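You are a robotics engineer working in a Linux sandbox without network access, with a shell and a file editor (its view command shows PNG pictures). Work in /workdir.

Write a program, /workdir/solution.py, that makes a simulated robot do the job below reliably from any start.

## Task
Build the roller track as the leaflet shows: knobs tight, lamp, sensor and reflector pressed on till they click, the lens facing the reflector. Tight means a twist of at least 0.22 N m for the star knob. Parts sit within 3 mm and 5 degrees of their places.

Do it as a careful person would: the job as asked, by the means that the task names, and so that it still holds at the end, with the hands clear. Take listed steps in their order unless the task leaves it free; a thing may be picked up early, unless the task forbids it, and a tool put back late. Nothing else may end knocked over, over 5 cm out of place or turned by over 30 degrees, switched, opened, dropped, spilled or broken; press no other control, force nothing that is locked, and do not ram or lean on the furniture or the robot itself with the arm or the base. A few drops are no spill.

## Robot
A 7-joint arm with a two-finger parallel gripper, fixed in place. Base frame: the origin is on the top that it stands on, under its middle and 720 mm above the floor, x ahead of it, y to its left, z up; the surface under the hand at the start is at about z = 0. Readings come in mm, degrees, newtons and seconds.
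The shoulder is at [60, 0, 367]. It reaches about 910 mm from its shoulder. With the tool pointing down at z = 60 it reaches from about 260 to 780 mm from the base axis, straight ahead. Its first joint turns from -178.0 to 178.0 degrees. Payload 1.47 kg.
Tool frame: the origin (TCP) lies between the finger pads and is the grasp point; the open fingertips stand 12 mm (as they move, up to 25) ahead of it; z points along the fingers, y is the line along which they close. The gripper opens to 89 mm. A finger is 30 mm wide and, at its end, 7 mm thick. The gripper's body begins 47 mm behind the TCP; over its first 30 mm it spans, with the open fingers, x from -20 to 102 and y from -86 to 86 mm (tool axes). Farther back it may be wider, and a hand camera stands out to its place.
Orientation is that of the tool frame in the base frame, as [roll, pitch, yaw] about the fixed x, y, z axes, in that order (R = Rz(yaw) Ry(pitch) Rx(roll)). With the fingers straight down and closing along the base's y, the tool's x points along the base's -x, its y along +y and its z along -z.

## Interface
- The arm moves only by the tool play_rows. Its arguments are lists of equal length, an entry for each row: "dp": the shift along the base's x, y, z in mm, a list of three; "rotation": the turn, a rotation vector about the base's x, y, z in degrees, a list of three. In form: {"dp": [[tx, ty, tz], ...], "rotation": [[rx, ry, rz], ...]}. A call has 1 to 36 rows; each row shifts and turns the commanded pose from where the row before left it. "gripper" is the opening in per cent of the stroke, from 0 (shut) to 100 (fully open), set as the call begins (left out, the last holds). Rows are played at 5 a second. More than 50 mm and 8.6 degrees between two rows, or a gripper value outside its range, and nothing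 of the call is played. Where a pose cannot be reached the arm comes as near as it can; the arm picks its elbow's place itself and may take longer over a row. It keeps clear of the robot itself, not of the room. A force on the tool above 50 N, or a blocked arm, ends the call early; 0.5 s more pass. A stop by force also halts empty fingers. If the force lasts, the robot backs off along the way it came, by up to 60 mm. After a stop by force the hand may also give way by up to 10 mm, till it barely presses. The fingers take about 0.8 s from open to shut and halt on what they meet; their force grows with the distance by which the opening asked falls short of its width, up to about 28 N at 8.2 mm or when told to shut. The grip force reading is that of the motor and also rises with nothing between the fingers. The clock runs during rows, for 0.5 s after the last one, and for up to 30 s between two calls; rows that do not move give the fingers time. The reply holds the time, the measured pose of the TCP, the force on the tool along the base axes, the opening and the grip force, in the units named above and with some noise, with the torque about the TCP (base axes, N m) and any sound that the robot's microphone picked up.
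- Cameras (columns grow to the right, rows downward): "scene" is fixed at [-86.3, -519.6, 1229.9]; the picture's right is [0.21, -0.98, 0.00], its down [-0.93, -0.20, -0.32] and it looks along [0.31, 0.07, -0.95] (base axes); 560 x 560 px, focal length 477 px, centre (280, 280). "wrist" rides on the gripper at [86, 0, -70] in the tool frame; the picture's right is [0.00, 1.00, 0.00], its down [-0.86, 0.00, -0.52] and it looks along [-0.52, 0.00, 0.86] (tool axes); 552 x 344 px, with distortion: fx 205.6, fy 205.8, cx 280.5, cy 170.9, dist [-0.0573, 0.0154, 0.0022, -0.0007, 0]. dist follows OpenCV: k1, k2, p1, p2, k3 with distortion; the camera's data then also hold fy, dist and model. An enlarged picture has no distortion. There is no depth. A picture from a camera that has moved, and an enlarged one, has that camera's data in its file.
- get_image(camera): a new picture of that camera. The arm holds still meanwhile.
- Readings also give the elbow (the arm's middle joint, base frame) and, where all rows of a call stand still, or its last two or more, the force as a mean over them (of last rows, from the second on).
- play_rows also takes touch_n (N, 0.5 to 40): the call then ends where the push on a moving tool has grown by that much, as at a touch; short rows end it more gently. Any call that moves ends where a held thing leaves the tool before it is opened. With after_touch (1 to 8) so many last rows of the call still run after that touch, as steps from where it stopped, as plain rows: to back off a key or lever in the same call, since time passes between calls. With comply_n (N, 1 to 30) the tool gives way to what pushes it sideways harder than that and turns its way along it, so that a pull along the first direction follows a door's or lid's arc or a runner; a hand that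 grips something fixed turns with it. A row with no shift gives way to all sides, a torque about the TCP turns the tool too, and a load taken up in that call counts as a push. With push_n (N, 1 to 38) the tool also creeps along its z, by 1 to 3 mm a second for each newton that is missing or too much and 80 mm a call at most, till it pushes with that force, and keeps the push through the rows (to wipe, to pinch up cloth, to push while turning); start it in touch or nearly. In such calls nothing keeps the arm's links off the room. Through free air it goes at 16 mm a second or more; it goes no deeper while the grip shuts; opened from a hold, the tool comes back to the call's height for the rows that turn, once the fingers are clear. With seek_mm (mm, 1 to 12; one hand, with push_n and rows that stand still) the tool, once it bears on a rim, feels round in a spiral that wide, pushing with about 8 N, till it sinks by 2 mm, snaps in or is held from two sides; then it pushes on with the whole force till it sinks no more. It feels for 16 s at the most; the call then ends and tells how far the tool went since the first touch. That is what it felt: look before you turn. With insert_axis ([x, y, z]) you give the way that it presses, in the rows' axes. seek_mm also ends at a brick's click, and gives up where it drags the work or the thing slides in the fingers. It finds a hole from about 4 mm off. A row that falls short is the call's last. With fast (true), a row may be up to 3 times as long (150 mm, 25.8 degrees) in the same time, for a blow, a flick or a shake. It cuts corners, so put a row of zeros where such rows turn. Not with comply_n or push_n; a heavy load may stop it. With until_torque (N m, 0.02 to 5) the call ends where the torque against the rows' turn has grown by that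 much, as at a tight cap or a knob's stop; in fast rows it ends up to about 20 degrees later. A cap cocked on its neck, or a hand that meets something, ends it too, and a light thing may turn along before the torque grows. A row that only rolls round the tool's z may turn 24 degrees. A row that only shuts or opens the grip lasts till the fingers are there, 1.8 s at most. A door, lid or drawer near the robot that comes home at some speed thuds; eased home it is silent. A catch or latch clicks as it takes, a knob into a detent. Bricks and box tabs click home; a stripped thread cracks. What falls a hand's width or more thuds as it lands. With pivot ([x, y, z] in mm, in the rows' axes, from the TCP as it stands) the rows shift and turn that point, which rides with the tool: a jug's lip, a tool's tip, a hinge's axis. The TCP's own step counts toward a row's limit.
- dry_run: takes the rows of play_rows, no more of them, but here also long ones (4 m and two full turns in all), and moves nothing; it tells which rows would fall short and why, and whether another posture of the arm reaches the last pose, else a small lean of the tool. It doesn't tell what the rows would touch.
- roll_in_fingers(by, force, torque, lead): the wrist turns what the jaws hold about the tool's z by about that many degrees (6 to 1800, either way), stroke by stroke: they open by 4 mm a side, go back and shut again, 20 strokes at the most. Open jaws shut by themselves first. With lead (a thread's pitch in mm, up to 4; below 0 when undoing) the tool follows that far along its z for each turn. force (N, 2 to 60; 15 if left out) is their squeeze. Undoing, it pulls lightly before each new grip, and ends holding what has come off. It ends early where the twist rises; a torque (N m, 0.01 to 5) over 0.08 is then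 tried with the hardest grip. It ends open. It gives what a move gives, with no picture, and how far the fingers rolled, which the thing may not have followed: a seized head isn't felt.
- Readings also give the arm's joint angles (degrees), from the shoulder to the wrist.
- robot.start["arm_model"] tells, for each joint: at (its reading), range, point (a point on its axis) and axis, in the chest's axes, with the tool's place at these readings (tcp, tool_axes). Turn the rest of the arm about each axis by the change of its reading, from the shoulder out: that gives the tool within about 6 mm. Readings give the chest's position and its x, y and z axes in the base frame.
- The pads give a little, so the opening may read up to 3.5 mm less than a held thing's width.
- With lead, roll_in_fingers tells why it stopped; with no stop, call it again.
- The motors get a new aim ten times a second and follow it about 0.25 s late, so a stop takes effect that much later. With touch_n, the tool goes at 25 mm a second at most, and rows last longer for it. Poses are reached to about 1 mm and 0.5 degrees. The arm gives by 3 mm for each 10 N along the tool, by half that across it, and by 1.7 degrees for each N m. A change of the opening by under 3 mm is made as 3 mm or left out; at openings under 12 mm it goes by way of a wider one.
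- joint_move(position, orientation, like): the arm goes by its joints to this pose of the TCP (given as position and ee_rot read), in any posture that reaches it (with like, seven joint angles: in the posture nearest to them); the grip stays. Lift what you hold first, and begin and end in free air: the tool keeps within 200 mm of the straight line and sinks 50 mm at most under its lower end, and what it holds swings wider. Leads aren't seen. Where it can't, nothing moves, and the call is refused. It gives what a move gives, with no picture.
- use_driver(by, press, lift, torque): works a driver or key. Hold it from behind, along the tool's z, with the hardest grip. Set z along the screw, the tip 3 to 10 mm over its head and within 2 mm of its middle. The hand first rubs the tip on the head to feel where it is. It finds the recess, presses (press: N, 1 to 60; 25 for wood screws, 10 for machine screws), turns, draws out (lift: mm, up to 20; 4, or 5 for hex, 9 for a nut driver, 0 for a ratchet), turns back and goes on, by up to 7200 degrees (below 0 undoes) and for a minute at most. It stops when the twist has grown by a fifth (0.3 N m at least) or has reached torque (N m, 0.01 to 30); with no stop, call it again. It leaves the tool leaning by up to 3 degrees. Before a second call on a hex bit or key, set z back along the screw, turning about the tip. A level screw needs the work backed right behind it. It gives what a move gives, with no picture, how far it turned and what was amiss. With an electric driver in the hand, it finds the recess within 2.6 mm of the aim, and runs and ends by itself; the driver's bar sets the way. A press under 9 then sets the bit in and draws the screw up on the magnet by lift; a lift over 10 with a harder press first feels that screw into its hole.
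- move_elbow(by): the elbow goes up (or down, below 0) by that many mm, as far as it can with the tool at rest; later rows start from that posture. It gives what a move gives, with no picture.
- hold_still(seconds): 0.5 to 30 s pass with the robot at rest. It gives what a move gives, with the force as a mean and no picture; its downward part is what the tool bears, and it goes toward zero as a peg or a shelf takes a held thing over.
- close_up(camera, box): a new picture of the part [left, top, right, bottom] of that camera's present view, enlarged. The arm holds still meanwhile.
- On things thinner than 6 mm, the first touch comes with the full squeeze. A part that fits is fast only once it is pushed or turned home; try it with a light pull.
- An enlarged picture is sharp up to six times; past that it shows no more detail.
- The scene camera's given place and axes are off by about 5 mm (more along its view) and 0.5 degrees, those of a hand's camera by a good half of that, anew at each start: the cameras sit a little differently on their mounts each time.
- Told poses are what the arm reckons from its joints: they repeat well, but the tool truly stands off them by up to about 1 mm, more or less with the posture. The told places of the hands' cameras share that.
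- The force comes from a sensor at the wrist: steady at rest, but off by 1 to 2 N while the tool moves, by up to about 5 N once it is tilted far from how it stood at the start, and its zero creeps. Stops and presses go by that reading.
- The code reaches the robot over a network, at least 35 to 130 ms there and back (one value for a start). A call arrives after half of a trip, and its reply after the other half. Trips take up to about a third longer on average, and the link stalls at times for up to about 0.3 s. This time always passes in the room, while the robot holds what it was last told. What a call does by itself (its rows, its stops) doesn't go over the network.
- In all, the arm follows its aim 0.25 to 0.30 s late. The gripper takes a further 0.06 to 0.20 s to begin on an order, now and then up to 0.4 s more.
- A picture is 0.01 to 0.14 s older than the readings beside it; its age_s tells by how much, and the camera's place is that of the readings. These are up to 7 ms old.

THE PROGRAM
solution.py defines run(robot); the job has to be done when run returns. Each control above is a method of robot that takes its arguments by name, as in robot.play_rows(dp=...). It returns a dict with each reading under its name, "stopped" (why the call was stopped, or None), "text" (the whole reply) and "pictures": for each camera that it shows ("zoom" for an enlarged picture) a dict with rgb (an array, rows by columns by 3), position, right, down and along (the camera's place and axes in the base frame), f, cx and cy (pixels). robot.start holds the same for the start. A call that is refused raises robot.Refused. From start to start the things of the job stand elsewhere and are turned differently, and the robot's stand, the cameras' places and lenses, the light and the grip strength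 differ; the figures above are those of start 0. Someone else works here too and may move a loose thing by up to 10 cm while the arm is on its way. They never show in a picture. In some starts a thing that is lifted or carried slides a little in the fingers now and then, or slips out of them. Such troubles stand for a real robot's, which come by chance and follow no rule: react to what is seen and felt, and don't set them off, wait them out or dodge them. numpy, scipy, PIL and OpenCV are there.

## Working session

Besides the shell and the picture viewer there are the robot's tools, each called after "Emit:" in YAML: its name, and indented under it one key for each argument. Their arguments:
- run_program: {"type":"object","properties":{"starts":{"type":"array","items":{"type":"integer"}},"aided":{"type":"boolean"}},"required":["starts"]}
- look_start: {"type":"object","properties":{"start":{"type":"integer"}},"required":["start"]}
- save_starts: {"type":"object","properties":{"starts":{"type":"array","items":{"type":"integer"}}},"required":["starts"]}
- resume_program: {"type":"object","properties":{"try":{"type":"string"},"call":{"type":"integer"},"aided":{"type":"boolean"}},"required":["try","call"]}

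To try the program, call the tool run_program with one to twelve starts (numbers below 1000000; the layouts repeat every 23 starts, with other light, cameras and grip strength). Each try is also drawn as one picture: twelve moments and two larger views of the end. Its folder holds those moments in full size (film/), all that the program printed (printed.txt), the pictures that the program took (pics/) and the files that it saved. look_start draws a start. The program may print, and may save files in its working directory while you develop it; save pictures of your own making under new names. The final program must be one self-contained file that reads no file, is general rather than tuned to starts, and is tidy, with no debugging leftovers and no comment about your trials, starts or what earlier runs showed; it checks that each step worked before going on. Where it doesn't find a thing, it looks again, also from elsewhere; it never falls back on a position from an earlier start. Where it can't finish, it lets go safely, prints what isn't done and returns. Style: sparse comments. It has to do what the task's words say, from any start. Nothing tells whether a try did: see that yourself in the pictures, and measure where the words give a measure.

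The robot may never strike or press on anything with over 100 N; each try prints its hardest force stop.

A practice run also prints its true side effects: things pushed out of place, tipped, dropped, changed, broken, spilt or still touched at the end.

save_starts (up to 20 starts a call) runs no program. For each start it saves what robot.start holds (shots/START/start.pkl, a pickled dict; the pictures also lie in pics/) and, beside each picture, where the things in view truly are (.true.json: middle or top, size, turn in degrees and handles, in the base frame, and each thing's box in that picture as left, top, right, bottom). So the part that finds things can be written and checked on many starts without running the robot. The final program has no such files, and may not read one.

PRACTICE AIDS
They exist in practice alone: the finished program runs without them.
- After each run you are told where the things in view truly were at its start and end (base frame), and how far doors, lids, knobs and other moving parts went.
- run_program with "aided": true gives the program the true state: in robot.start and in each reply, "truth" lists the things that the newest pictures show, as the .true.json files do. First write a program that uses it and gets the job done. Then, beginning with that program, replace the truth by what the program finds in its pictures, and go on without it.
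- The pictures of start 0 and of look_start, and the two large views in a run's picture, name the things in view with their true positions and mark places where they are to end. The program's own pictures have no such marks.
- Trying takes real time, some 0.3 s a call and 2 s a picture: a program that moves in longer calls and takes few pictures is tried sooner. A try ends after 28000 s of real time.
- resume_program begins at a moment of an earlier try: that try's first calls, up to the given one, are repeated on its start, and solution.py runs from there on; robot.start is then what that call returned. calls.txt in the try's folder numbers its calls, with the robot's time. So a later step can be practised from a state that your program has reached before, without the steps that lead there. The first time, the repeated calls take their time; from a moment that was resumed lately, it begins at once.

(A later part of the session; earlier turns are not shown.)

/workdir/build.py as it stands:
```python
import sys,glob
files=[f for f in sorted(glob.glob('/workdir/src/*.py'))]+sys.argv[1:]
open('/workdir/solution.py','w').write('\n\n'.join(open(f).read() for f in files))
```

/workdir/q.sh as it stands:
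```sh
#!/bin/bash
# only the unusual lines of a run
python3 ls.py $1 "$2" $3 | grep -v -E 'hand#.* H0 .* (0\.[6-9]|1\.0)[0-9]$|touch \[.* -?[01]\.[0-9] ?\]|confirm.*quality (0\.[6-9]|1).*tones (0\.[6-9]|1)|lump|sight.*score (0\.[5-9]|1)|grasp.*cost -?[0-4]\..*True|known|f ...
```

```bash
cd /workdir && cat src/d_find.py; cat ls.py; cat t30.py
```

```text
# ---------------------------------------------------------------- finding things

class Chart:
    """A grid over the table, onto which pictures are laid as if all they show lay at one height."""

    def __init__(self, views, centre, half, cell, masks=()):
        self.views, self.cell = views, cell
        self.origin = np.array(centre[:2]) - half
        ticks = np.arange(0, 2 * half + cell / 2, cell)
        self.xy = np.dstack(np.meshgrid(ticks, ticks)) + self.origin
        self.clear = [view.clear_of(masks) for view in views]

    def at(self, grid, points):
        return lookup(grid.astype("f4"), (points[..., :2] - self.origin) / self.cell)

    def covered(self, bodies, heights, margin):
        """The cells within a margin of the bodies at any of the heights."""
        result = np.zeros(self.xy.shape[:2], bool)
        for bulk, T in bodies:
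            near = norm(self.xy - put(T, bulk.centre)[:2]) < bulk.radius + margin
            for z in heights if near.any() else []:
                result[near] |= bulk.gap(put(inv(T), np.c_[self.xy[near], np.full(near.sum(), z)]), margin + 1) < margin
        return result

    def layers(self, z):
        """For each view: the cells that it shows at a height, and their pixels."""
        points = np.dstack([self.xy, np.full(self.xy.shape[:2], z)])
        for view, clear in zip(self.views, self.clear):
            rows, columns = (np.flatnonzero(view.shows(points[::8, ::8], -40).any(k)) for k in (1, 0))
            if len(rows):
                part = np.s_[max(8 * rows[0] - 8, 0):8 * rows[-1] + 9, max(8 * columns[0] - 8, 0):8 * columns[-1] + 9]
                pixels = view.project(points[part])
                steep = ramp(norm(points[part] - view.eye), 2.2 * (view.eye[2] - z), 1.4 * (view.eye[2] - z))
                yield view, part, pixels, view.inside(pixels) * lookup(clear, pixels / 6) * steep

    def level(self, tones, z):
        """How much of the tones each cell shows, and by how many views. The blue frame hides what is behind it."""
        amount, seen = np.zeros((2, *self.xy.shape[:2]), "f4")
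        for view, part, pixels, weight in self.layers(z):
            if tones != "blue":
                weight = weight * (1 - 0.9 * view.tone("blue", pixels))
            amount[part] += weight * view.tone(tones, pixels)
            seen[part] += weight
        return amount / (seen + 0.02), seen

    def peaks(self, tones, z, inner, outer, yaws, count, allowed=True):
        """Level poses at which the inner rectangles show the tones and the outer ones don't, best first."""
        share, seen = self.level(tones, z)
        known = np.minimum(seen, 1)
        reach = int(norm(np.abs(np.reshape(inner + outer, (-1, 2, 2))).max(2)).max() / self.cell) + 1
        offsets = np.dstack(np.meshgrid(*[np.arange(-reach, reach + 1) * self.cell] * 2))
        best, best_yaw = np.zeros((2, *share.shape))
        for yaw in yaws:
            x, y = np.moveaxis(offsets @ turn(Z, yaw)[:2, :2], 2, 0)
            means = []
            for rectangles, doubt in ((inner, 0), (outer, 0.5)):
                kernel = np.any([(x >= a) & (x <= b) & (y >= c) & (y <= d) for a, b, c, d in rectangles], 0).astype("f4")
                total, weight = (cv2.filter2D(m, -1, kernel / kernel.sum(), borderType=cv2.BORDER_CONSTANT)
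                                 for m in (share * known, known))
                means.append((total + doubt * 0.3 * (1 - weight)) / (weight + 0.3 * (1 - weight)))
            better = (means[0] - means[1] > best) & allowed
            best[better], best_yaw[better] = (means[0] - means[1])[better], yaw
        found = []
        while len(found) < count and best.max() > 0.25:
            k = np.unravel_index(best.argmax(), best.shape)
            found.append((best[k], flat(*self.xy[k], 0, best_yaw[k])))
            local = (self.xy - self.xy[k]) @ turn(Z, best_yaw[k])[:2, :2]
            best[np.all(np.abs(local) < np.abs(inner).max(0)[1::2] * 1.5 + 6, 2)] = 0
        return found


def blob(length, width, gap=8, band=12):
    """A rectangle and a band round it."""
    a, b = length / 2, width / 2
    c, d = a + gap, b + gap
    return [(-a, a, -b, b)], [(-c, c, d, d + band), (-c, c, -d - band, -d), (c, c + band, -d, d), (-c - band, -c, -d, d)]


class Kind:
    """How a kind of part is found: its tones at a height, its size from above, the turns to try on a find
    and the score of a clear sight. Its rests tell which of its directions may point down, and how many regrips it is from upright then."""

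    def __init__(self, count, tones, height, size, turns, clear, rests=()):
        self.count, self.tones, self.height, self.size, self.turns, self.clear = count, tones, height, size, turns, clear
        self.rests = [(-Z, 0), *rests]


SIDES = [(X, 1), (-X, 1), (Y, 1), (-Y, 1)]
KINDS = {
    "guide rail": Kind(2, "yellow", 6, (284, 40), (0, 180), 0.8, [(unit((0, -6, -5)), 0.5), (-Y, 1), (unit((0, 3, 7)), 2)]),
    "end stop": Kind(1, "red", 25, (96, 22), (0,), 0.7, [(X, 1), (-X, 1), (Y, 2), (-Y, 2)]),
    "steel roller": Kind(5, "steel", 19, (108, 24), (0,), 0.35),
    "brake roller": Kind(1, "black", 19, (106, 26), (0,), 0.45),
    "signal lamp": Kind(1, "orange", 32, (24, 24), (0,), 0.6, SIDES),
    "light sensor": Kind(1, "green", 28, (20, 20), range(0, 360, 45), 0.55, SIDES + [(Z, 2)]),
    "reflector": Kind(1, "white red", 22, (20, 20), range(0, 360, 45), 0.5, [(X, 1), (-X, 1), (unit((0, 4, 1)), 1), (unit((0, -4, 1)), 1), (Z, 2)]),
    "star knob": Kind(4, "black", 28, (26, 26), (0, 30), 0.55, SIDES + [(Z, 2)]),
}


def resting(kind, down=-Z):
    """The pose in which a part lies at the origin with one of its directions down."""
    axis = np.cross(down, -Z)
    R = turn(unit(axis) if norm(axis) > 0.01 else X, angle(down, -Z))
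    return pose(-R @ SHAPES[kind].centre * [1, 1, 0] - Z * (SHAPES[kind].vertices @ R[2]).min(), R)


class Thing:
    def __init__(self, kind, T, score=1.0):
        self.kind, self.T, self.score = kind, T, score
        self.shape, self.bulk = SHAPES[kind], BULKS[kind]
        self.fitted, self.sure = False, True
        self.failed, self.bad_places, self.drags = [], [], 0

    @property
    def centre(self):
        return put(self.T, self.shape.centre)

    @property
    def points(self):
        return put(self.T, part_points(self.kind))

    @property
    def is_long(self):
        return self.shape.radius > 40

    @property
    def is_upright(self):
        return self.T[2, 2] > 0.99

    @property
    def rest(self):
        return min(KINDS[self.kind].rests, key=lambda rest: self.T[2, :3] @ rest[0])


def shown(view, shape, T, blockers):
    """The share of a shape that a view shows."""
    points = put(T, shape.centre + 0.7 * (shape.vertices[::max(1, len(shape.vertices) // 24)] - shape.centre))
    within = points[view.shows(points, 8)]
    return (~view.hidden(within, blockers)).sum() / len(points) if len(within) else 0


def nearest_views(views, shape, T, blockers, count=4):
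    """The views that show the most of a shape."""
    shares = [shown(view, shape, T, blockers) for view in views]
    worth = [share ** 2 * view.f / norm(view.eye - put(T, shape.centre)) * (share > 0.25) for view, share in zip(views, shares)]
    return [views[k] for k in np.argsort(worth)[::-1][:count] if worth[k] > 0]


def match(views, kind, guesses, blockers, reach=12):
    """The best fit of a part from the guessed poses. A roller may lie on the tray."""
    shape = SHAPES[kind]
    views = nearest_views(views, shape, guesses[0], blockers)
    raised = ("roller" in kind) * min(len(views) / 2, 1)
    spread = [reach, reach, 4 * raised, 0, 10 * raised, 20 * (kind != "signal lamp")]
    best = Thing(kind, guesses[0], 0.0)
    for T in guesses if views else []:
        T, quality, _ = fit(views, shape, T, spread, reach, blockers, flat(*put(T, shape.centre), heading(T[:3, 0])))
        score = quality * np.sqrt(agreement(views, shape, T, blockers))
        if score > best.score:
            best = Thing(kind, T, score)
    return best


def find_parts(chart, ground, kind, blockers):
    """The parts of a kind that stand upright, clear of the blockers."""
    spec, count, found = KINDS[kind], KINDS[kind].count, []
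    yaws = range(0, 180, 4 if spec.size[0] > 200 else 9) if spec.size[0] > spec.size[1] else [0]
    allowed = ground.holds(chart.xy) & ~chart.covered(blockers, [spec.height], 8)
    for contrast, T in chart.peaks(spec.tones, spec.height, *blob(*spec.size), yaws, count + 5, allowed):
        if sum(t.score > 0.75 * contrast for t in found) >= count:
            break
        thing = match(chart.views, kind, [T @ flat(0, 0, 18 * ("roller" in kind), yaw) for yaw in spec.turns], blockers)
        log(f"   cand {kind} {np.round(thing.centre)} {heading(thing.T[:3, 0]):.0f} contrast {contrast:.2f} score {thing.score:.2f}")
        thing.score = np.sqrt(thing.score * contrast)
        if thing.score > 0.5 and all(norm(thing.centre - t.centre) > 20 for t in found):
            found.append(thing)
    return sorted(found, key=lambda t: -t.score)[:count]


@functools.lru_cache(maxsize=None)
def probes(kind):
    """Points about a part's middle, within its coloured pieces and round them, with the weights that they count by."""
    shape = SHAPES[kind]
    points = np.random.default_rng(0).uniform(shape.vertices.min(0) - 10, shape.vertices.max(0) + 10, (8000, 3))
    gap = Shape([s for s in shape.solids if s.tone in KINDS[kind].tones]).gap(points, 12)
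    inner, outer = points[gap < 0][:110], points[(gap > 4) & (gap < 10)][:110]
    return np.vstack([inner, outer]) - shape.centre, np.repeat([1 / len(inner), -0.5 / len(outer)], [len(inner), len(outer)])


def settle(views, kind, T, blockers):
    """The part fitted freely from a guess. It has to lie on something, and if it stands on the table, it stands straight."""
    shape = SHAPES[kind]
    T, quality, _ = fit(views, shape, T, [8, 8, 8, 12, 12, 15], 8, blockers)
    lowest = put(T, shape.vertices)[:, 2].min()
    if kind == "end stop" and T[2, 2] < -0.5:
        T = T @ pose(2 * shape.centre, turn(X, 180))
    if "roller" in kind:
        T = unrolled(T, Z)
    elif angle(T[:3, 2], Z) < 7 and lowest < 3:
        T = flat(*put(T, shape.centre)[:2], 0, heading(T[:3, 0])) @ resting(kind)
    body = put(T, part_points(kind))
    gap = clearance(body, blockers, max(lowest, 0.1)) + min(lowest, 0)
    possible = (0.5 + 0.5 * ramp(abs(gap), 8, 3)) * ramp(overlap(body, blockers), 0.6, 0.4)
    return Thing(kind, T, quality * np.sqrt(agreement(views, shape, T, blockers)) * possible)


def search(chart, kind, blockers, count, allowed=True):
    """Parts of a kind, however they lie, best first. Poses are shifted and turned till they fill
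    the space in which the views agree on the part's colour, and then fitted to the edges."""
    spec, shape, cell = KINDS[kind], SHAPES[kind], chart.cell
    layers = [(z, *chart.level(spec.tones, z)) for z in np.arange(cell / 2, 125, cell)]
    space = np.array([share ** 2 * ramp(seen, 0, 1.6) * (allowed & ~chart.covered(blockers, [z], 2)) for z, share, seen in layers])
    origin = np.r_[chart.origin, cell / 2]
    points, weights = probes(kind)
    starts = np.array([turn(Z, yaw) @ resting(kind, down)[:3, :3] for down, _ in spec.rests for yaw in range(0, 360, 15)])
    dense, found = ndimage.gaussian_filter(space, 6 / cell), []
    while len(found) < count and dense.max() > 0.12:
        labels = ndimage.label(dense > 0.7 * dense.max())[0]
        lump = labels == labels.flat[dense.argmax()]
        dense[ndimage.binary_dilation(lump, iterations=5)] = 0
        R, p = starts, np.tile(np.argwhere(lump).mean(0)[::-1] * cell + origin, (len(starts), 1))
        for step in np.geomspace(shape.radius / 3, 1.5, 16):
            moves = np.array([twist(step * v * [1, 1, 1, *[50 / shape.radius] * 3]) for v in np.r_[np.eye(7, 6), -np.eye(6)]])
            R, p = moves[:, None, :3, :3] @ R, p + moves[:, None, :3, 3]
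            cells = (R @ points.T + (p - origin)[..., None]) / cell
            fill = ndimage.map_coordinates(space, np.moveaxis(cells, 2, 0)[::-1], order=1) @ weights
            R, p, fill = (a[fill.argmax(0), np.arange(len(starts))] for a in (R, p, fill))
        best = fill.reshape(-1, 6).argmax(1) + np.arange(0, len(fill), 6)
        guesses = [pose(p[k], R[k]) @ pose(-shape.centre) for k in best[np.argsort(-fill[best])] if fill[k] >= fill.max() - 0.2]
        views = nearest_views(chart.views, shape, guesses[0], blockers)
        things = [settle(views, kind, T, blockers) for T in guesses if views and fill.max() > 0.15]
        found.append(max(things, key=lambda t: t.score, default=Thing(kind, guesses[0], 0.0)))
        found[-1].score *= ramp(fill.max(), 0.1, 0.4)
        log(f"   lump {kind} {found[-1].centre.round()} up {found[-1].T[2, :3].round(2)} fill {fill.max():.2f} score {found[-1].score:.2f} others {sorted({(round(float(t.score), 2), t.rest[1]) for t in things})[::-1][1:5]}")
    return sorted(found, key=lambda t: -t.score)


class Ground:
    """Where the table is, and what stands on it that the job has no name for."""

    def __init__(self, views, frame):
        self.chart = Chart(views, frame[:3, 3], 850, 5, [(STAND, np.eye(4))])
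        self.unknown = self.chart.level("table", 0)[0] < 0.5
        wide = cv2.morphologyEx((~self.unknown).astype("u1"), cv2.MORPH_OPEN, np.ones((5, 5)))
        _, labels, stats, _ = cv2.connectedComponentsWithStats(wide | self.chart.covered([(FRAME_BULK, frame)], [TOP], 30))
        cells = np.argwhere(labels == 1 + stats[1:, 4].argmax())[:, ::-1]
        self.top = cv2.fillConvexPoly(np.zeros_like(wide), cv2.convexHull(cells), 1)
        self.clutter = np.zeros(wide.shape, "f4")

    def holds(self, points):
        return self.chart.at(cv2.erode(self.top, np.ones((5, 5))), points) > 0.5

    def explain(self, bodies):
        """Whatever else hides the table is taken to be the taller, the wider it is."""
        self.unknown &= ~self.chart.covered(bodies, [2, 15, 30, TOP - 2], 14)
        unknown = cv2.morphologyEx(self.unknown.astype("u1"), cv2.MORPH_OPEN, np.ones((2, 2)))
        self.clutter = unknown * (30 + 2 * self.chart.cell * cv2.distanceTransform(unknown, cv2.DIST_L2, 3))


def table_colour(views, centre):
    """The prevailing colour round a place."""
    points = np.c_[np.dstack(np.meshgrid(*[np.arange(-280, 281, 12)] * 2)).reshape(-1, 2) + centre[:2], np.zeros(47 * 47)]
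    colours = np.vstack([v.sample(v.project(points[v.shows(points)])) for v in views if v.shows(points).any()])
    colours = colours[colours[:, 1] > colours[:, 2] + 0.06]
    colour = np.median(colours, 0)
    for within in (0.1, 0.06, 0.06):
        colour = np.median(colours[norm(colours[:, 1:] - colour[1:]) < within], 0)
    return colour


def find_frame(views, centre):
    """The frame's pose, or None. Also corrects the hand camera's place, which all the views share."""
    chart = Chart(views, centre, 550, 5)
    inner = [(-200, 200, 62, 100), (-200, 200, -100, -62)]
    outer = [(-150, 150, -25, 25), (-200, 200, 125, 150), (-200, 200, -150, -125), (220, 245, -100, 100), (-245, -220, -100, 100)]
    for _, T in chart.peaks("blue", TOP - 4, inner, outer, range(0, 180, 3), 1):
        views = nearest_views(views, FRAME, T, [], 10)
        T = calibrate(views, T @ pose((-12, 0, 0)), 26, lambda points, tone, contour: contour & (np.abs(points[:, 0]) < 160))[0]
        guesses = [T @ pose((12, 0, 0)) @ flat(0, 0, 0, yaw) @ pose((-12, 0, 0)) for yaw in (0, 180)]
        T = max((fit(views, FRAME, G, [10, 10, 0, 0, 0, 3], 14) for G in guesses), key=lambda r: r[1])[0]
        T, quality = calibrate(views, calibrate(views, T, 10)[0], 3)
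        if quality > 0.5:
            return T
    return None


def calibrate(views, frame, reach, pick=None, blockers=()):
    def pose_of(x):
        views[0].mount[:] = twist(x[3:])
        return frame @ flat(x[0], x[1], 0, x[2])

    def edges_of(now, within):
        return [Edges(v, FRAME, now, within, blockers, 10, pick) for v in views]

    x, quality, _ = refine(edges_of, pose_of, np.r_[0, 0, 0, untwist(views[0].mount)], [9, 9, 2, 2, 2, 3, 0.3, 0.3, 0.3], reach)
    log("   calibrate", np.round(x, 2), round(quality, 2))
    return pose_of(x), quality


def find_fixtures(ground, frame):
    """Standing leaflets, the wall that they back onto and the roller tray, as (bulk, pose)."""
    chart, found = ground.chart, []
    inner = [(-208, 208, 2, 26), (-208, -180, 0, 90), (180, 208, 0, 90)]
    outer = [(-210, 210, -36, -6), (220, 260, -10, 60), (-260, -220, -10, 60)]
    inland = cv2.erode(ground.top, np.ones((15, 15))) > 0
    for contrast, T in chart.peaks("white", 0, inner, outer, range(0, 360, 5), 2, inland):
        T, quality, _ = fit(nearest_views(chart.views, LEAFLET, T, [], 6), LEAFLET, T, [12, 12, 0, 0, 0, 4], 20, about=T)
        log("   leaflet", np.round(T[:2, 3]), round(heading(T[:3, 0])), round(contrast, 2), round(quality, 2))
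        if contrast > 0.55:
            found.append((LEAFLET_BULK, T))
    found += [(WALL, T) for _, T in found[:1]]
    for contrast, T in chart.peaks("wood", 6, *blob(262, 184), range(0, 180, 5), 1, inland):
        T, quality, _ = fit(nearest_views(chart.views, TRAY, T, []), TRAY, T, [10, 10, 0, 0, 0, 4], 14, [(FRAME_BULK, frame)])
        log("   tray", np.round(T[:2, 3]), round(heading(T[:3, 0])), round(contrast, 2), round(quality, 2))
        if quality > 0.35:
            found.append((TRAY_BULK, T))
    return found
import sys,glob,re
f=glob.glob(f'runs/{sys.argv[1]}/log.txt')[0]; a=sys.argv[2] if len(sys.argv)>2 else ''; b=sys.argv[3] if len(sys.argv)>3 else None
on=not a; hand=[]; pic=0; last=None
for l in open(f):
    l=l.rstrip()
    if a and not on and re.search(a,l): on=True
    elif on and b and re.search(b,l): break
    if l.startswith('    # '): pic=l.split()[-1]; continue
    if not on: continue
    if l.startswith('    . '):
        m=re.search(r'q\[[^\]]*\](.*)',l); t=m.group(1).strip()
        t=re.sub(r"\{'stops so far[^}]*\}",'',t)
        if t and 'move_' not in l and 'as much as was asked' not in t and 'torque grew' not in t: print('   !',l.split()[1],t[:150])
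        continue
    if l.startswith('  in hand'):
        m=re.search(r'change \[(.*)\] score (.*)',l); hand.append((float(m.group(2))-(0,.07,.12)[len(hand)],len(hand),m.group(1).split(),m.group(2)))
        if len(hand)==3: h=max(hand); print(f'  hand#{pic} H{h[1]} {" ".join(h[2])} {h[3]}'); hand=[]
        continue
    if re.match(r'\s+(cand|check|calibrate|leaflet|tray|turned from)|  File|    [a-z~^]',l): continue
    if l.startswith('  known'): print(' known',len(re.findall(r"\('",l))); continue
    l=re.sub(r'(\d\.\d)\d{3,}',r'\1',l); l=re.sub(r'\s+',' ',l).replace('[ ','[')
    if l.startswith(' grasp'):
        k=l.split(' cost')[0]
        if last==k: continue
        last=k
    elif not l.startswith(' sight'): last=None
    print(re.sub(r'^ (sight|confirm)',rf' \1#{pic}',l)[:(420 if 'known' in l else 170)])
# offline: can a part be brought from any rest to a direct grasp?
import dev
from dev import *
import time,sys
dev.log=lambda *a:None
TRUE={'reflector':[X,-X,unit((0,4,1)),unit((0,-4,1))],'light sensor':[X,-X,unit((0,1,-.27)),unit((0,-1,-.2)),Z],
 'star knob':[unit((.82,.48,-.31)),Y,Z],'signal lamp':[X],'end stop':[X,-X,Y,-Y],'guide rail':[-Y,unit((0,.39,.92))]}
STEP={'guide rail':7,'star knob':10,'end stop':12,'reflector':13,'light sensor':14,'signal lamp':15}
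def come_to_rest(kind,T,rng):
    down=-T[2,:3]
    if kind=='signal lamp' and down[2]>-.7: d=unit(down*[1,1,0])
    elif kind=='star knob' and abs(down[2])<.7:
        a=30+60*round((heading(down)-30+rng.normal(0,2))/60); d=unit(turn(Z,a)@X-Z*.31*(rng.random()<.5))
    else:
        c=[-Z]+TRUE[kind]; d=max(c,key=lambda v:v@down+(.3 if kind=='guide rail' and v[2]==-1 else 0))
    w=T[:3,:3]@d; ax=np.cross(w,-Z); R=(turn(unit(ax),angle(w,-Z)) if norm(ax)>1e-4 else np.eye(3))@T[:3,:3]; R=turn(Z,rng.normal(0,4))@R
    c=put(T,SHAPES[kind].centre)+rng.normal(0,3,3); U=pose(c-R@SHAPES[kind].centre,R)
    return shifted(U,-Z*put(U,SHAPES[kind].vertices)[:,2].min())
def trial(run,kind,down,rng,verbose=False):
    w=world_from(pickle.load(open(f'runs/{run}/state{STEP[kind]:02d}.pkl','rb'))); th=w.loose(kind)[0]; target=w.frame@leaflet_steps()[STEP[kind]].place
    while True:
        xy=w.middle[:2]+rng.uniform(-300,300,2); th.T=flat(*xy,0,rng.uniform(0,360))@resting(kind,down)
        if w.ground.holds(th.points).all() and clearance(th.points,w.bodies(th),3)>1 and not w.in_frame(th) and 250<norm(xy-w.kin.shoulder[:2])<680: break
    p0=th.centre; s=''
    for n in range(9):
        g=w.grasp(th,target); cost=g.cost-RIGHTING*th.rest[1] if g else 40
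        if d:=w.drag(th,target,cost): th.T=shifted(th.T,d[1]); th.drags+=1; s+='D'; continue
        if o:=w.obstacle(th,target,cost): w.things.remove(o); s+='O'; continue
        if g is None: s+='X'; break
        if g.direct: s+='.'; break
        plan=w.parking(th,g.in_hand,g)
        if plan is None: s+='P'; break
        s+=str(int(np.ceil(g.rest[1]-.02))); th.T=come_to_rest(kind,plan[1],rng)
        if verbose: print(g.cost,g.hold.centre,g.T[:3,2],plan[0][:3,2],th.rest)
    return s,p0
if __name__=='__main__':
  rng=np.random.default_rng(int(sys.argv[3]) if len(sys.argv)>3 else 0)
  for kind in sys.argv[1].split(','):
    kind=[k for k in TRUE if kind in k][0]
    for down in TRUE[kind]:
        t=time.time(); out=[trial(['020_start1','018_start5','018_start6','020_start10','018_start7','020_start4'][k%6],kind,down,rng) for k in range(int(sys.argv[2]))]
        print(kind,down,' '.join(s+('' if s[-1]=='.' else str(p[:2].round())) for s,p in out),round(time.time()-t),flush=True)
```

```bash
cd /workdir && cp -r src src_bak4 && cat > tmp/inj.py <<'E'
INJECT = {'guide rail': 0, 'star knob': 2, 'end stop': 1, 'reflector': 1, 'light sensor': 1, 'signal lamp': 1}
SHORT = True
E
python3 build.py tmp/inj.py && python3 -c "import solution"
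```

```text
(no output)
```

Emit:
run_program:
  starts: [25,28,30,32]
  aided: true

```text
start 25: the program ran to its end; ended at 3735 s after 2200 calls; force stops 0; side effects: none; picture: runs/023_start25/film.png
truly, at the start (base frame, mm): steel roller middle [272.0, -78.0, 15.0], turned -87.0 degrees; steel roller middle [245.0, 33.0, 21.0], turned -90.0 degrees; steel roller middle [102.0, -248.0, 15.0], turned 179.0 degrees; steel roller middle [472.0, 168.0, 15.0], turned 70.0 degrees; steel roller middle [401.0, 33.0, 21.0], turned -90.0 degrees; brake roller middle [401.0, -29.0, 21.0], turned -90.0 degrees; guide rail middle [429.0, -247.0, 11.0], turned -101.0 degrees; guide rail middle [430.0, -579.0, 11.0], turned 93.0 degrees; end stop middle [278.0, -276.0, 23.0], turned 174.0 degrees; star knob middle [267.0, -786.0, 18.0], turned -71.0 degrees; star knob middle [268.0, -391.0, 18.0], turned 137.0 degrees; star knob middle [320.0, -554.0, 18.0], turned -137.0 degrees; star knob middle [76.0, -571.0, 18.0], turned -134.0 degrees; light sensor middle [566.0, -528.0, 25.0], turned 0.0 degrees; reflector middle [163.0, -557.0, 27.0], turned 2.0 degrees; signal lamp middle [205.0, -640.0, 26.0], turned 17.0 degrees
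truly, at the end (base frame, mm): steel roller middle [283.0, -368.0, 44.0], turned 90.0 degrees; steel roller middle [284.0, -265.0, 44.0], turned -90.0 degrees; steel roller middle [284.0, -161.0, 44.0], turned -90.0 degrees; steel roller middle [283.0, -211.0, 44.0], turned 90.0 degrees; steel roller middle [284.0, -316.0, 44.0], turned -90.0 degrees; brake roller middle [284.0, -421.0, 44.0], turned -90.0 degrees; guide rail middle [203.0, -290.0, 63.0], turned 90.0 degrees; guide rail middle [363.0, -290.0, 63.0], turned -90.0 degrees; end stop middle [133.0, -470.0, 50.0], turned 0.0 degrees; star knob middle [197.0, -200.0, 79.0], turned 14.0 degrees; star knob middle [384.0, -331.0, 15.0], turned 127.0 degrees; star knob middle [369.0, -380.0, 79.0], turned 136.0 degrees; star knob middle [369.0, -200.0, 79.0], turned -150.0 degrees; light sensor middle [613.0, -805.0, 11.0], turned -64.0 degrees; reflector middle [163.0, -557.0, 27.0], turned 2.0 degrees; signal lamp middle [205.0, -640.0, 26.0], turned 17.0 degrees
FAILED RuntimeError('too many calls') 11

start 28: the program ran to its end; ended at 1396 s after 704 calls; force stops 0; side effects: none; picture: runs/023_start28/film.png
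truly, at the start (base frame, mm): steel roller middle [245.0, 95.0, 21.0], turned -90.0 degrees; steel roller middle [245.0, 33.0, 21.0], turned -90.0 degrees; steel roller middle [89.0, -263.0, 15.0], turned 131.0 degrees; steel roller middle [401.0, 95.0, 21.0], turned -90.0 degrees; steel roller middle [401.0, 33.0, 21.0], turned -90.0 degrees; brake roller middle [401.0, -29.0, 21.0], turned -90.0 degrees; guide rail middle [420.0, -223.0, 11.0], turned -84.0 degrees; guide rail middle [500.0, -607.0, 11.0], turned -97.0 degrees; end stop middle [68.0, -621.0, 23.0], turned -170.0 degrees; star knob middle [424.0, -479.0, 18.0], turned -6.0 degrees; star knob middle [240.0, -549.0, 18.0], turned -53.0 degrees; star knob middle [134.0, -541.0, 18.0], turned 170.0 degrees; star knob middle [355.0, -725.0, 18.0], turned 155.0 degrees; light sensor middle [63.0, -358.0, 25.0], turned 84.0 degrees; reflector middle [127.0, -597.0, 27.0], turned -47.0 degrees; signal lamp middle [153.0, -482.0, 26.0], turned -64.0 degrees
truly, at the end (base frame, mm): steel roller middle [282.0, -369.0, 44.0], turned -90.0 degrees; steel roller middle [283.0, -264.0, 44.0], turned -90.0 degrees; steel roller middle [283.0, -160.0, 44.0], turned 90.0 degrees; steel roller middle [283.0, -213.0, 44.0], turned -90.0 degrees; steel roller middle [284.0, -316.0, 44.0], turned -90.0 degrees; brake roller middle [283.0, -420.0, 44.0], turned -90.0 degrees; guide rail middle [204.0, -290.0, 63.0], turned 90.0 degrees; guide rail middle [363.0, -291.0, 63.0], turned -90.0 degrees; end stop middle [283.0, -490.0, 75.0], turned 90.0 degrees; star knob middle [369.0, -380.0, 79.0], turned 15.0 degrees; star knob middle [369.0, -200.0, 79.0], turned 90.0 degrees; star knob middle [197.0, -200.0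, 79.0], turned -46.0 degrees; star knob middle [197.0, -380.0, 79.0], turned 60.0 degrees; light sensor middle [63.0, -358.0, 25.0], turned 84.0 degrees; reflector middle [369.0, -458.0, 80.0], turned -89.0 degrees; signal lamp middle [153.0, -482.0, 26.0], turned -64.0 degrees
FAILED Trouble('there is no way to grip the reflector') 13

start 30: the program ran to its end; ended at 1020 s after 466 calls; force stops 0; side effects: none; picture: runs/023_start30/film.png
truly, at the start (base frame, mm): steel roller middle [245.0, 95.0, 21.0], turned -90.0 degrees; steel roller middle [245.0, 33.0, 21.0], turned -90.0 degrees; steel roller middle [245.0, -29.0, 21.0], turned -90.0 degrees; steel roller middle [401.0, 95.0, 21.0], turned -90.0 degrees; steel roller middle [401.0, 33.0, 21.0], turned -90.0 degrees; brake roller middle [401.0, -29.0, 21.0], turned -90.0 degrees; guide rail middle [440.0, -229.0, 11.0], turned -84.0 degrees; guide rail middle [449.0, -622.0, 11.0], turned -88.0 degrees; end stop middle [283.0, -388.0, 23.0], turned 52.0 degrees; star knob middle [90.0, -289.0, 18.0], turned 7.0 degrees; star knob middle [139.0, -720.0, 18.0], turned 147.0 degrees; star knob middle [215.0, -607.0, 18.0], turned 34.0 degrees; star knob middle [130.0, -445.0, 18.0], turned 37.0 degrees; light sensor middle [121.0, -774.0, 25.0], turned 66.0 degrees; reflector middle [135.0, -579.0, 27.0], turned -62.0 degrees; signal lamp middle [594.0, -513.0, 26.0], turned 135.0 degrees
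truly, at the end (base frame, mm): steel roller middle [283.0, -367.0, 44.0], turned -90.0 degrees; steel roller middle [283.0, -317.0, 44.0], turned -90.0 degrees; steel roller middle [284.0, -263.0, 44.0], turned -90.0 degrees; steel roller middle [283.0, -212.0, 44.0], turned -90.0 degrees; steel roller middle [284.0, -160.0, 44.0], turned -90.0 degrees; brake roller middle [283.0, -420.0, 44.0], turned -90.0 degrees; guide rail middle [363.0, -291.0, 63.0], turned -90.0 degrees; guide rail middle [203.0, -290.0, 63.0], turned 90.0 degrees; end stop middle [40.0, -431.0, 12.0], turned 28.0 degrees; star knob middle [319.0, -296.0, 55.0], turned -11.0 degrees; star knob middle [139.0, -720.0, 18.0], turned 147.0 degrees; star knob middle [215.0, -607.0, 18.0], turned 34.0 degrees; star knob middle [29.0, -341.0, 13.0], turned -85.0 degrees; light sensor middle [121.0, -774.0, 25.0], turned 66.0 degrees; reflector middle [135.0, -579.0, 27.0], turned -62.0 degrees; signal lamp middle [594.0, -513.0, 26.0], turned 135.0 degrees
FAILED Trouble('there is no way to grip the star knob') 8

start 32: the program ran to its end; ended at 1471 s after 816 calls; force stops 0; side effects: none; picture: runs/023_start32/film.png
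truly, at the start (base frame, mm): steel roller middle [245.0, 95.0, 21.0], turned -90.0 degrees; steel roller middle [133.0, -216.0, 15.0], turned 20.0 degrees; steel roller middle [230.0, -63.0, 21.0], turned -50.0 degrees; steel roller middle [431.0, 171.0, 15.0], turned 72.0 degrees; steel roller middle [401.0, 33.0, 21.0], turned -90.0 degrees; brake roller middle [418.0, -76.0, 15.0], turned -90.0 degrees; guide rail middle [447.0, -271.0, 11.0], turned -94.0 degrees; guide rail middle [534.0, -645.0, 11.0], turned 139.0 degrees; end stop middle [271.0, -656.0, 23.0], turned -155.0 degrees; star knob middle [294.0, -760.0, 18.0], turned 113.0 degrees; star knob middle [105.0, -452.0, 18.0], turned 145.0 degrees; star knob middle [274.0, -414.0, 18.0], turned -32.0 degrees; star knob middle [63.0, -697.0, 18.0], turned 129.0 degrees; light sensor middle [177.0, -610.0, 25.0], turned -29.0 degrees; reflector middle [164.0, -560.0, 27.0], turned 173.0 degrees; signal lamp middle [359.0, -749.0, 26.0], turned 132.0 degrees
truly, at the end (base frame, mm): steel roller middle [284.0, -369.0, 44.0], turned -90.0 degrees; steel roller middle [284.0, -211.0, 44.0], turned 90.0 degrees; steel roller middle [283.0, -316.0, 44.0], turned -90.0 degrees; steel roller middle [283.0, -263.0, 44.0], turned -90.0 degrees; brake roller middle [285.0, -420.0, 44.0], turned -90.0 degrees; guide rail middle [363.0, -290.0, 63.0], turned -90.0 degrees; guide rail middle [203.0, -290.0, 63.0], turned 90.0 degrees; end stop middle [283.0, -489.0, 75.0], turned -90.0 degrees; star knob middle [197.0, -380.0, 79.0], turned 120.0 degrees; star knob middle [369.0, -380.0, 79.0], turned 15.0 degrees; star knob middle [197.0, -200.0, 79.0], turned 135.0 degrees; light sensor middle [198.0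, -458.0, 77.0], turned -90.0 degrees; reflector middle [369.0, -458.0, 79.0], turned -90.0 degrees; signal lamp middle [369.0, -120.0, 78.0], turned 75.0 degrees; leaflet middle [600.0, -196.0, 133.0], turned -91.0 degrees
```

```bash
cd /workdir; ./q.sh 023_start25 'STEP 8' | head -150
```

```text
[8 star knob]
INJECT star knob 20 26
   ! 1721.5 {'heard': 'thud'}
TROUBLE the star knob slipped out
 examined star knob [462.7 -246.1 12.3] up [0. 0.95 0.32] yaw 166 [0.89, 0.17]
 examined light sensor [249.5 280.3 21.2] up [0.61 0.75 0.26] yaw -175 [0.28, 0.14]
 examined light sensor [334.4 270.4 16.8] up [-0.97 0.22 -0.11] yaw 113 [0.29, 0.23]
 examined light sensor [383.4 308.4 115.6] up [0. 1. -0.02] yaw -90 [0.23, 0.22]
 examined light sensor [395.6 301.7 49.3] up [-0.51 -0.85 0.12] yaw -100 [0.21, 0.21]
   ! 1903.1  7: the held thing left the tool
TROUBLE the star knob slipped out
 examined light sensor [570.5 -556.8 25. ] up [0. 0. 1.] yaw 5 [0.15, 0.01]
 examined light sensor [525.9 -560.3 82.8] up [0.02 -0.42 -0.91] yaw -85 [0.2, 0.0]
 examined star knob [333. -528.5 17.5] up [0. 0. 1.] yaw -116 [0.92, 0.36]
 examined light sensor [223.3 295.4 16.9] up [0.06 1. -0.06] yaw -91 [0.17, 0.16]
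 examined light sensor [435.6 299.6 8.6] up [0.99 0.17 -0.01] yaw -92 [0.15, 0.15]
 examined light sensor [365.3 280.9 17.9] up [-0.13 0.98 -0.12] yaw 92 [0.21, 0.15]
 examined light sensor [412.5 301.9 86.5] up [0.09 -0.04 -0.99] yaw 179 [0.17, 0.15]
 examined star knob [451. -252.9 12.7] up [0.82 0.48 0.31] yaw -157 [0.9, 0.11]
 confirm#405 star knob off [3.1 -0.4 0. 0. 0. 2.1] quality 0.56 tones 0.79
 examined star knob [369.2 -200.4 78.5] up [-0. -0. 1.] yaw 30 [0.86, 0.06]
[9 star knob]
   ! 2227.1  9: the held thing left the tool
TROUBLE the star knob slipped out
 examined light sensor [571.9 -566.9 27.6] up [0.2 -0.04 0.98] yaw 5 [0.1, 0.0]
 examined star knob [333.7 -529.3 17.5] up [0. 0. 1.] yaw -149 [0.94, 0.49]
 examined light sensor [241.3 274.4 26.8] up [-0.06 -0.32 -0.95] yaw -11 [0.16, 0.13]
 unwind [-24. -18. 57. 118. 16. 74. -126.]
 examined light sensor [440. 266.4 51.5] up [-0.6 0.16 0.78] yaw -92 [0.18, 0.15]
 examined light sensor [286.7 234.9 84.2] up [0.2 -0.88 0.43] yaw 74 [0.2, 0.11]
 examined light sensor [405.6 250.9 33.7] up [0.31 -0.27 0.91] yaw 157 [0.2, 0.13]
 examined star knob [384.2 -331.5 14. ] up [0.02 -1. -0. ] yaw -53 [0.8, 0.22]
 confirm#458 star knob off [2.6 -1.1 0. 0. 0. -9.8] quality 0.59 tones 0.78
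[10 star knob]
 grasp star knob cost 6.8 h[28.] open 52 direct True z [0.03 -0.42 -0.91] rest 0
 felt [0.5 -0.9 12.6]
 touch [-0.1 0.2 13.4]
 felt [1.0e-02 -4.0e-02 1.3e+01]
 felt [0.3 -1.7 12.8]
 felt [0.2 0.6 12.6]
[11 star knob]
TROUBLE there is no way to grip the star knob
 examined light sensor [245.5 279.6 26.7] up [-0.26 0.1 -0.96] yaw -180 [0.13, 0.11]
 examined light sensor [326.8 265.3 25.5] up [0.47 0.05 0.88] yaw 90 [0.31, 0.24]
 examined light sensor [403.6 305.1 108.6] up [0.61 -0.76 0.23] yaw 80 [0.22, 0.2]
 examined light sensor [395.1 300.9 48.2] up [0.48 0.87 0.09] yaw 87 [0.18, 0.15]
 examined star knob [384.2 -331.5 14. ] up [0.02 -1. -0. ] yaw -53 [0.3, 0.21, 0.17, 0.06]
TROUBLE the star knob isn't where it was
 examined star knob [383.5 -330.9 20.6] up [-0.85 0.3 0.43] yaw 69 [0.32, 0.15, 0.11, 0.07]
 examined star knob [613.9 -465.4 19.5] up [-0.57 0.21 0.8 ] yaw -155 [0.19, 0.19, 0.05, 0.05]
 examined star knob [95.2 -137.2 72.9] up [0.18 0.5 0.84] yaw 51 [0.31, 0.31, 0.0, 0.0]
 examined star knob [19.4 -116.3 51.9] up [0.9 -0.04 -0.44] yaw -92 [0.57, 0.46]
 unwind [-67. -73. 60. 112. 61. 110. 41.]
 examined light sensor [223.2 297.3 15. ] up [1. -0.01 -0.05] yaw 164 [0.14, 0.13]
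 examined light sensor [441.8 296.1 7.4] up [0.98 -0.19 -0.01] yaw -86 [0.23, 0.14]
 examined light sensor [272.5 274. 88.7] up [0.26 0.21 -0.94] yaw 180 [0.25, 0.08]
 examined light sensor [365.8 280.4 18.6] up [-0.11 0.99 -0.07] yaw 91 [0.24, 0.14]
TROUBLE there is no way to grip the star knob
 examined light sensor [243.4 273.9 26.1] up [0.04 -0.28 -0.96] yaw -20 [0.22, 0.14]
 examined light sensor [407.3 256.2 27.2] up [-0.1 -0.18 -0.98] yaw -65 [0.23, 0.18]
 examined light sensor [440. 266.6 51.7] up [-0.6 0.16 0.78] yaw -91 [0.22, 0.19]
 examined light sensor [292.8 230.7 99.3] up [0.42 -0.73 0.54] yaw -167 [0.22, 0.11]
 unwind [-19. -31. -66. 117. -29. 78. -38.]
 examined star knob [19.4 -116.3 51.9] up [0.9 -0.04 -0.44] yaw -92 [0.23, 0.23, 0.22, 0.22]
TROUBLE the star knob isn't where it was
 examined star knob [-5.4 -106.2 17.3] up [-0.76 0.57 -0.32] yaw 146 [0.2, 0.2, 0.19, 0.19]
 examined star knob [-5.3 -121.7 43.6] up [0.87 -0.29 0.4 ] yaw 33 [0.31, 0.31, 0.13, 0.13]
 examined star knob [-8.2 -101.6 26. ] up [-0. 0.92 -0.39] yaw -3 [0.64, 0.39]
 unwind [-55. -53. 67. 114. 47. 92. 52.]
 examined light sensor [251.5 275.6 29.4] up [-0.13 -0.05 0.99] yaw -131 [0.16, 0.15]
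 examined light sensor [390.9 308.2 116.2] up [0. 1. -0.07] yaw -92 [0.23, 0.21]
 examined light sensor [328.7 276.5 13. ] up [-0.97 0.23 -0.09] yaw 111 [0.3, 0.28]
 examined light sensor [397.8 291.6 53.7] up [0.9 0.43 -0.09] yaw 84 [0.19, 0.12]
TROUBLE there is no way to grip the star knob
 unwind [-39. -30. 66. 117. 27. 78. 67.]
 examined light sensor [223.4 295.6 16.8] up [0.04 1. -0.06] yaw -90 [0.17, 0.15]
 examined light sensor [435.9 299.6 7.6] up [0.99 0.17 -0.01] yaw -93 [0.24, 0.22]
 examined light sensor [368.7 280.4 18.8] up [-0.09 0.96 -0.27] yaw 92 [0.26, 0.18]
 examined light sensor [413.8 302.4 102.2] up [-0.17 -0.08 0.98] yaw 0 [0.23, 0.22]
 examined star knob [-8.2 -101.6 26. ] up [-0. 0.92 -0.39] yaw -3 [0.25, 0.25, 0.14, 0.14]
TROUBLE the star knob isn't where it was
 examined star knob [-19.2 -95.8 17.1] up [-0.02 0.92 -0.4 ] yaw -11 [0.22, 0.22, 0.17, 0.17]
 examined star knob [6.9 -101.1 10.7] up [-0.05 0.96 0.26] yaw 106 [0.21, 0.21, 0.2, 0.2]
 examined star knob [-26.1 -109.3 43.8] up [0.7 0.04 -0.71] yaw -101 [0.24, 0.24, 0.23, 0.23]
 examined light sensor [252.2 274.6 29.1] up [-0.01 0.24 -0.97] yaw -174 [0.16, 0.13]
 examined light sensor [404.8 264. 14.8] up [-0.16 0.98 0.14] yaw -1 [0.2, 0.15]
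 examined light sensor [382.3 235. 70.4] up [-0.55 0.83 -0.07] yaw -90 [0.33, 0.15]
 examined star knob [384.5 -331.1 13.9] up [0.87 -0.5 0.02] yaw -54 [0.52, 0.2, 0.0, 0.0]
TROUBLE there is no way to grip the star knob
Traceback (most recent call last):
RuntimeError: too many calls

Traceback (most recent call last):
RuntimeError: too many calls
```

```bash
cd /workdir && ./q.sh 023_start28 'STEP 12' | head -90
```

```text
[12 end stop]
INJECT end stop 10 11
   ! 834.5  4: the held thing left the tool
TROUBLE the end stop slipped out
 examined end stop [189.7 -621.6 11.8] up [0. -1. 0.01] yaw -173 [0.99, 0.03]
 examined reflector [105.8 -595.7 27. ] up [0. 0. 1.] yaw 143 [0.52, 0.18]
 grasp end stop cost 38.0 hold [-15. 0. 22.5] open 67 direct False z [0.58 0.07 -0.81] rest 1
 park end stop at [74. -519. 50.] up [1. 0. 0.] z [0.7 0.41 -0.58]
 examined end stop [62.2 -500.3 49.8] up [-1. -0. 0.] yaw -119 [0.99, 0.99]
 grasp end stop cost 12.3 hold [-20. 0. 30.] open 46 direct False z [-0.29 0.51 -0.81] rest 0
 park end stop at [243. -600. 0.] up [0. 0. 1.] z [-0.79 -0.21 -0.58]
[13 reflector calls]
 hand#130 H0 -0.4 0.2 1.1 -0.0 0.54
INJECT reflector 18 20
TROUBLE the reflector slipped out
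 examined reflector [367.2 -457.9 79.9] up [0. -0. 1.] yaw -89 [0.49, 0.49, 0.41, 0.09]
TROUBLE there is no way to grip the reflector
 examined reflector [371.3 -473.1 30.8] up [-0.99 0. -0.13] yaw 87 [0.44, 0.28, 0.27, 0.2]
TROUBLE there is no way to grip the reflector
 examined reflector [371.3 -473.1 30.8] up [-0.99 0. -0.13] yaw 87 [0.29, 0.25, 0.24, 0.0]
TROUBLE the reflector isn't where it was
 examined reflector [367.2 -457.9 80.2] up [0. -0. 1.] yaw -89 [0.48, 0.42, 0.26, 0.13]
TROUBLE there is no way to grip the reflector
 examined reflector [367.2 -457.9 80.1] up [0. -0. 1.] yaw -89 [0.47, 0.42, 0.34, 0.21]
TROUBLE there is no way to grip the reflector
 examined reflector [372.6 -469.5 41.6] up [-0.14 0.99 0.08] yaw 0 [0.53, 0.5]
TROUBLE there is no way to grip the reflector
 examined reflector [372.6 -469.5 41.6] up [-0.14 0.99 0.08] yaw 0 [0.26, 0.23, 0.22, 0.2]
TROUBLE the reflector isn't where it was
 examined reflector [367.3 -457.9 79.8] up [0. -0. 1.] yaw -89 [0.5, 0.44, 0.26, 0.14]
TROUBLE there is no way to grip the reflector
Traceback (most recent call last):
<run_path>.Trouble: there is no way to grip the reflector
```

```bash
cd /workdir && ./q.sh 023_start25 '' 'STEP 8' | head -90
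```

```text
 unwind [55. 25. -116. 117. 23. 76. 113.]
```

```bash
cd /workdir && ./q.sh 023_start30 'STEP 8' | head -70;  ./q.sh 023_start32 'STEP 8' | head -90
```

```text
[8 star knob]
INJECT star knob 9 19
TROUBLE the star knob slipped out
 examined star knob [198.2 -307.2 68.9] up [0.82 -0.47 0.33] yaw 113 [0.73, 0.41]
 grasp star knob cost 8.4 h[28.] open 39 direct True z [0.44 0.58 -0.68] rest 0
INJECT star knob 8 20
TROUBLE the star knob slipped out
 unwind [-118. -21. 59. 118. 19. 74. 96.]
 examined star knob [318.5 -295.9 55.2] up [-0.22 -0.74 -0.64] yaw -11 [0.87, 0.48]
TROUBLE there is no way to grip the star knob
 examined star knob [318.8 -295.7 55.4] up [0.75 0.17 -0.64] yaw 109 [0.88, 0.09]
TROUBLE there is no way to grip the star knob
 unwind [-114. -18. 57. 118. 16. 73. 98.]
 examined star knob [318.6 -295.7 55.4] up [-0.23 -0.73 -0.64] yaw -12 [0.88, 0.1]
TROUBLE there is no way to grip the star knob
 examined star knob [318.5 -295.8 55.5] up [0.23 0.73 -0.64] yaw 168 [0.87, 0.09]
 grasp star knob cost 50.3 h[9.] open 25 direct False z [0.06 0.44 -0.9 ] rest 1.01
TROUBLE the fingers met something
 examined star knob [318.8 -295.7 55.1] up [-0.22 -0.74 -0.64] yaw -11 [0.9, 0.08]
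TROUBLE there is no way to grip the star knob
 unwind [-105. -15. 49. 118. 12. 72. -10.]
 examined star knob [318.7 -295.8 55.6] up [-0.23 -0.73 -0.64] yaw -12 [0.89, 0.07]
 grasp star knob cost 51.4 h[9.] open 25 direct False z [0.06 0.45 -0.89] rest 1.01
TROUBLE the fingers met something
 examined star knob [318.5 -295.9 55.3] up [0.75 0.17 -0.64] yaw 109 [0.92, 0.09]
TROUBLE there is no way to grip the star knob
Traceback (most recent call last):
<run_path>.Trouble: there is no way to grip the star knob

[8 star knob]
INJECT star knob 14 20
TROUBLE the star knob slipped out
 examined star knob [316.5 -286.6 50.8] up [-0.14 -0.23 0.96] yaw 148 [0.93, 0.66]
 grasp star knob cost 11.4 h[28.] open 52 direct True z [0.03 0.03 -1. ] rest 0
 felt [1.0 0.2 12.0]
 felt [0.3 0.4 11.9]
 felt [-0.1 -0.9 11.6 ]
 hand#82 H0 -0.1 -0.2 -0.1 0.0 0.59
 felt [0.7 1.0 11.9]
 felt [1.4 -0.0 11.7]
 hand#84 H0 -0.0 -0.4 0.1 0.0 0.59
 felt [-1.1 -0.6 11.7]
TROUBLE the star knob won't go on
 hand#85 H1 0.5 -0.4 -0.4 2.6 0.57
 park star knob at [93. -339. 0.] up [0. 0. 1.] z [-0.18 0.18 -0.97]
 unwind [-103. -18. 56. 118. 16. 73. -136.]
 confirm#94 star knob off [4.2 0.2 0. 0. 0. 2.9] quality 0.56 tones 0.80
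 examined star knob [369.5 -199.3 79.1] up [0. 0. 1.] yaw 30 [0.85, 0.05]
[9 star knob]
 felt [-0.1 -1.1 5.8]
 confirm#101 star knob off [3.2 -1. 0. 0. 0. -9.6] quality 0.55 tones 0.76
 examined star knob [369.3 -379.6 79.4] up [0. 0. 1.] yaw 15 [0.86, 0.86]
[10 star knob]
 confirm#108 star knob off [3.2 -0.5 0. 0. 0. 38.1] quality 0.55 tones 0.76
 examined star knob [197.3 -199.6 79. ] up [0. 0. 1.] yaw 75 [0.85, 0.12]
[12 end stop]
INJECT end stop 4 8
   ! 966.1 {'heard': 'thud'}
TROUBLE the end stop slipped out
 examined end stop [281.4 -570.6 22.5] up [0. 0. 1.] yaw -31 [0.98, 0.03]
 sight#125 end stop [283.4 -566.8 22.5] moved [-0.3 4.3 -0. -0. -0. -2.3] score 0.02
 examined end stop [218.9 -553.3 22.5] up [0. 0. 1.] yaw -32 [0.96, 0.06]
[13 reflector calls]
 hand#134 H0 -0.6 0.5 0.9 -0.0 0.58
INJECT reflector 2 16
   ! 1070.2 {'heard': 'thud'}
TROUBLE the reflector slipped out
 examined reflector [123.4 -442.9 9.4] up [-0.02 0.98 -0.19] yaw -118 [0.62, 0.16]
 grasp reflector cost 34.7 h[36.] open 52 direct False z [-0.01 0.02 -1. ] rest 1
 hand#143 H1 -2.1 0.3 2.9 -1.7 0.66
 park reflector at [110. -459. 17.] up [0. 1. -0.2] z [0.01 0. -1. ]
 examined reflector [80.7 -458.6 9.6] up [-0.01 0.98 -0.19] yaw -90 [0.72, 0.16]
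 grasp reflector cost 22.0 h[36.] open 52 direct False z [0.8 -0. -0.6] rest 0
 park reflector at [93. -449. 0.] up [0. 0. 1.] z [0.72 0.19 -0.67]
 hand#152 H0 -0.8 -0.2 0.6 -0.0 0.49
 felt [-0.9 -0.1 1.3]
   ! 1214.8 {'heard': 'snap'}
[14 light sensor]
INJECT light sensor 1 8
   ! 1237.2 {'heard': 'thud'}
TROUBLE the light sensor slipped out
 examined light sensor [181.7 -588.4 25. ] up [0. 0. 1.] yaw -42 [0.85, 0.84]
   ! 1300.8 {'heard': 'snap'}
[15 signal lamp]
 grasp signal lamp cost 9.2 h[28.] open 52 direct False z [0.2 -0.35 -0.91] rest 0
 park signal lamp at [173. -589. 0.] up [0. 0. 1.] z [-0.41 -0. -0.91]
INJECT signal lamp 4 12
TROUBLE the signal lamp slipped out
 examined signal lamp [307.1 -639.4 16.3] up [0.35 0.94 -0.02] yaw 161 [0.86, 0.08]
 grasp signal lamp cost 16.3 h[28.] open 52 direct False z [-0.33 -0.69 -0.65] rest 0
 park signal lamp at [173. -589. 0.] up [0. 0. 1.] z [0.67 0.03 -0.74]
 hand#179 H0 -0.1 0.0 0.8 -0.0 0.39
   ! 1424.6 {'heard': 'snap'}
[16 end calls]
 examined star knob [197. -379.6 79.5] up [0. 0. 1.] yaw 0 [0.85, 0.07]
```

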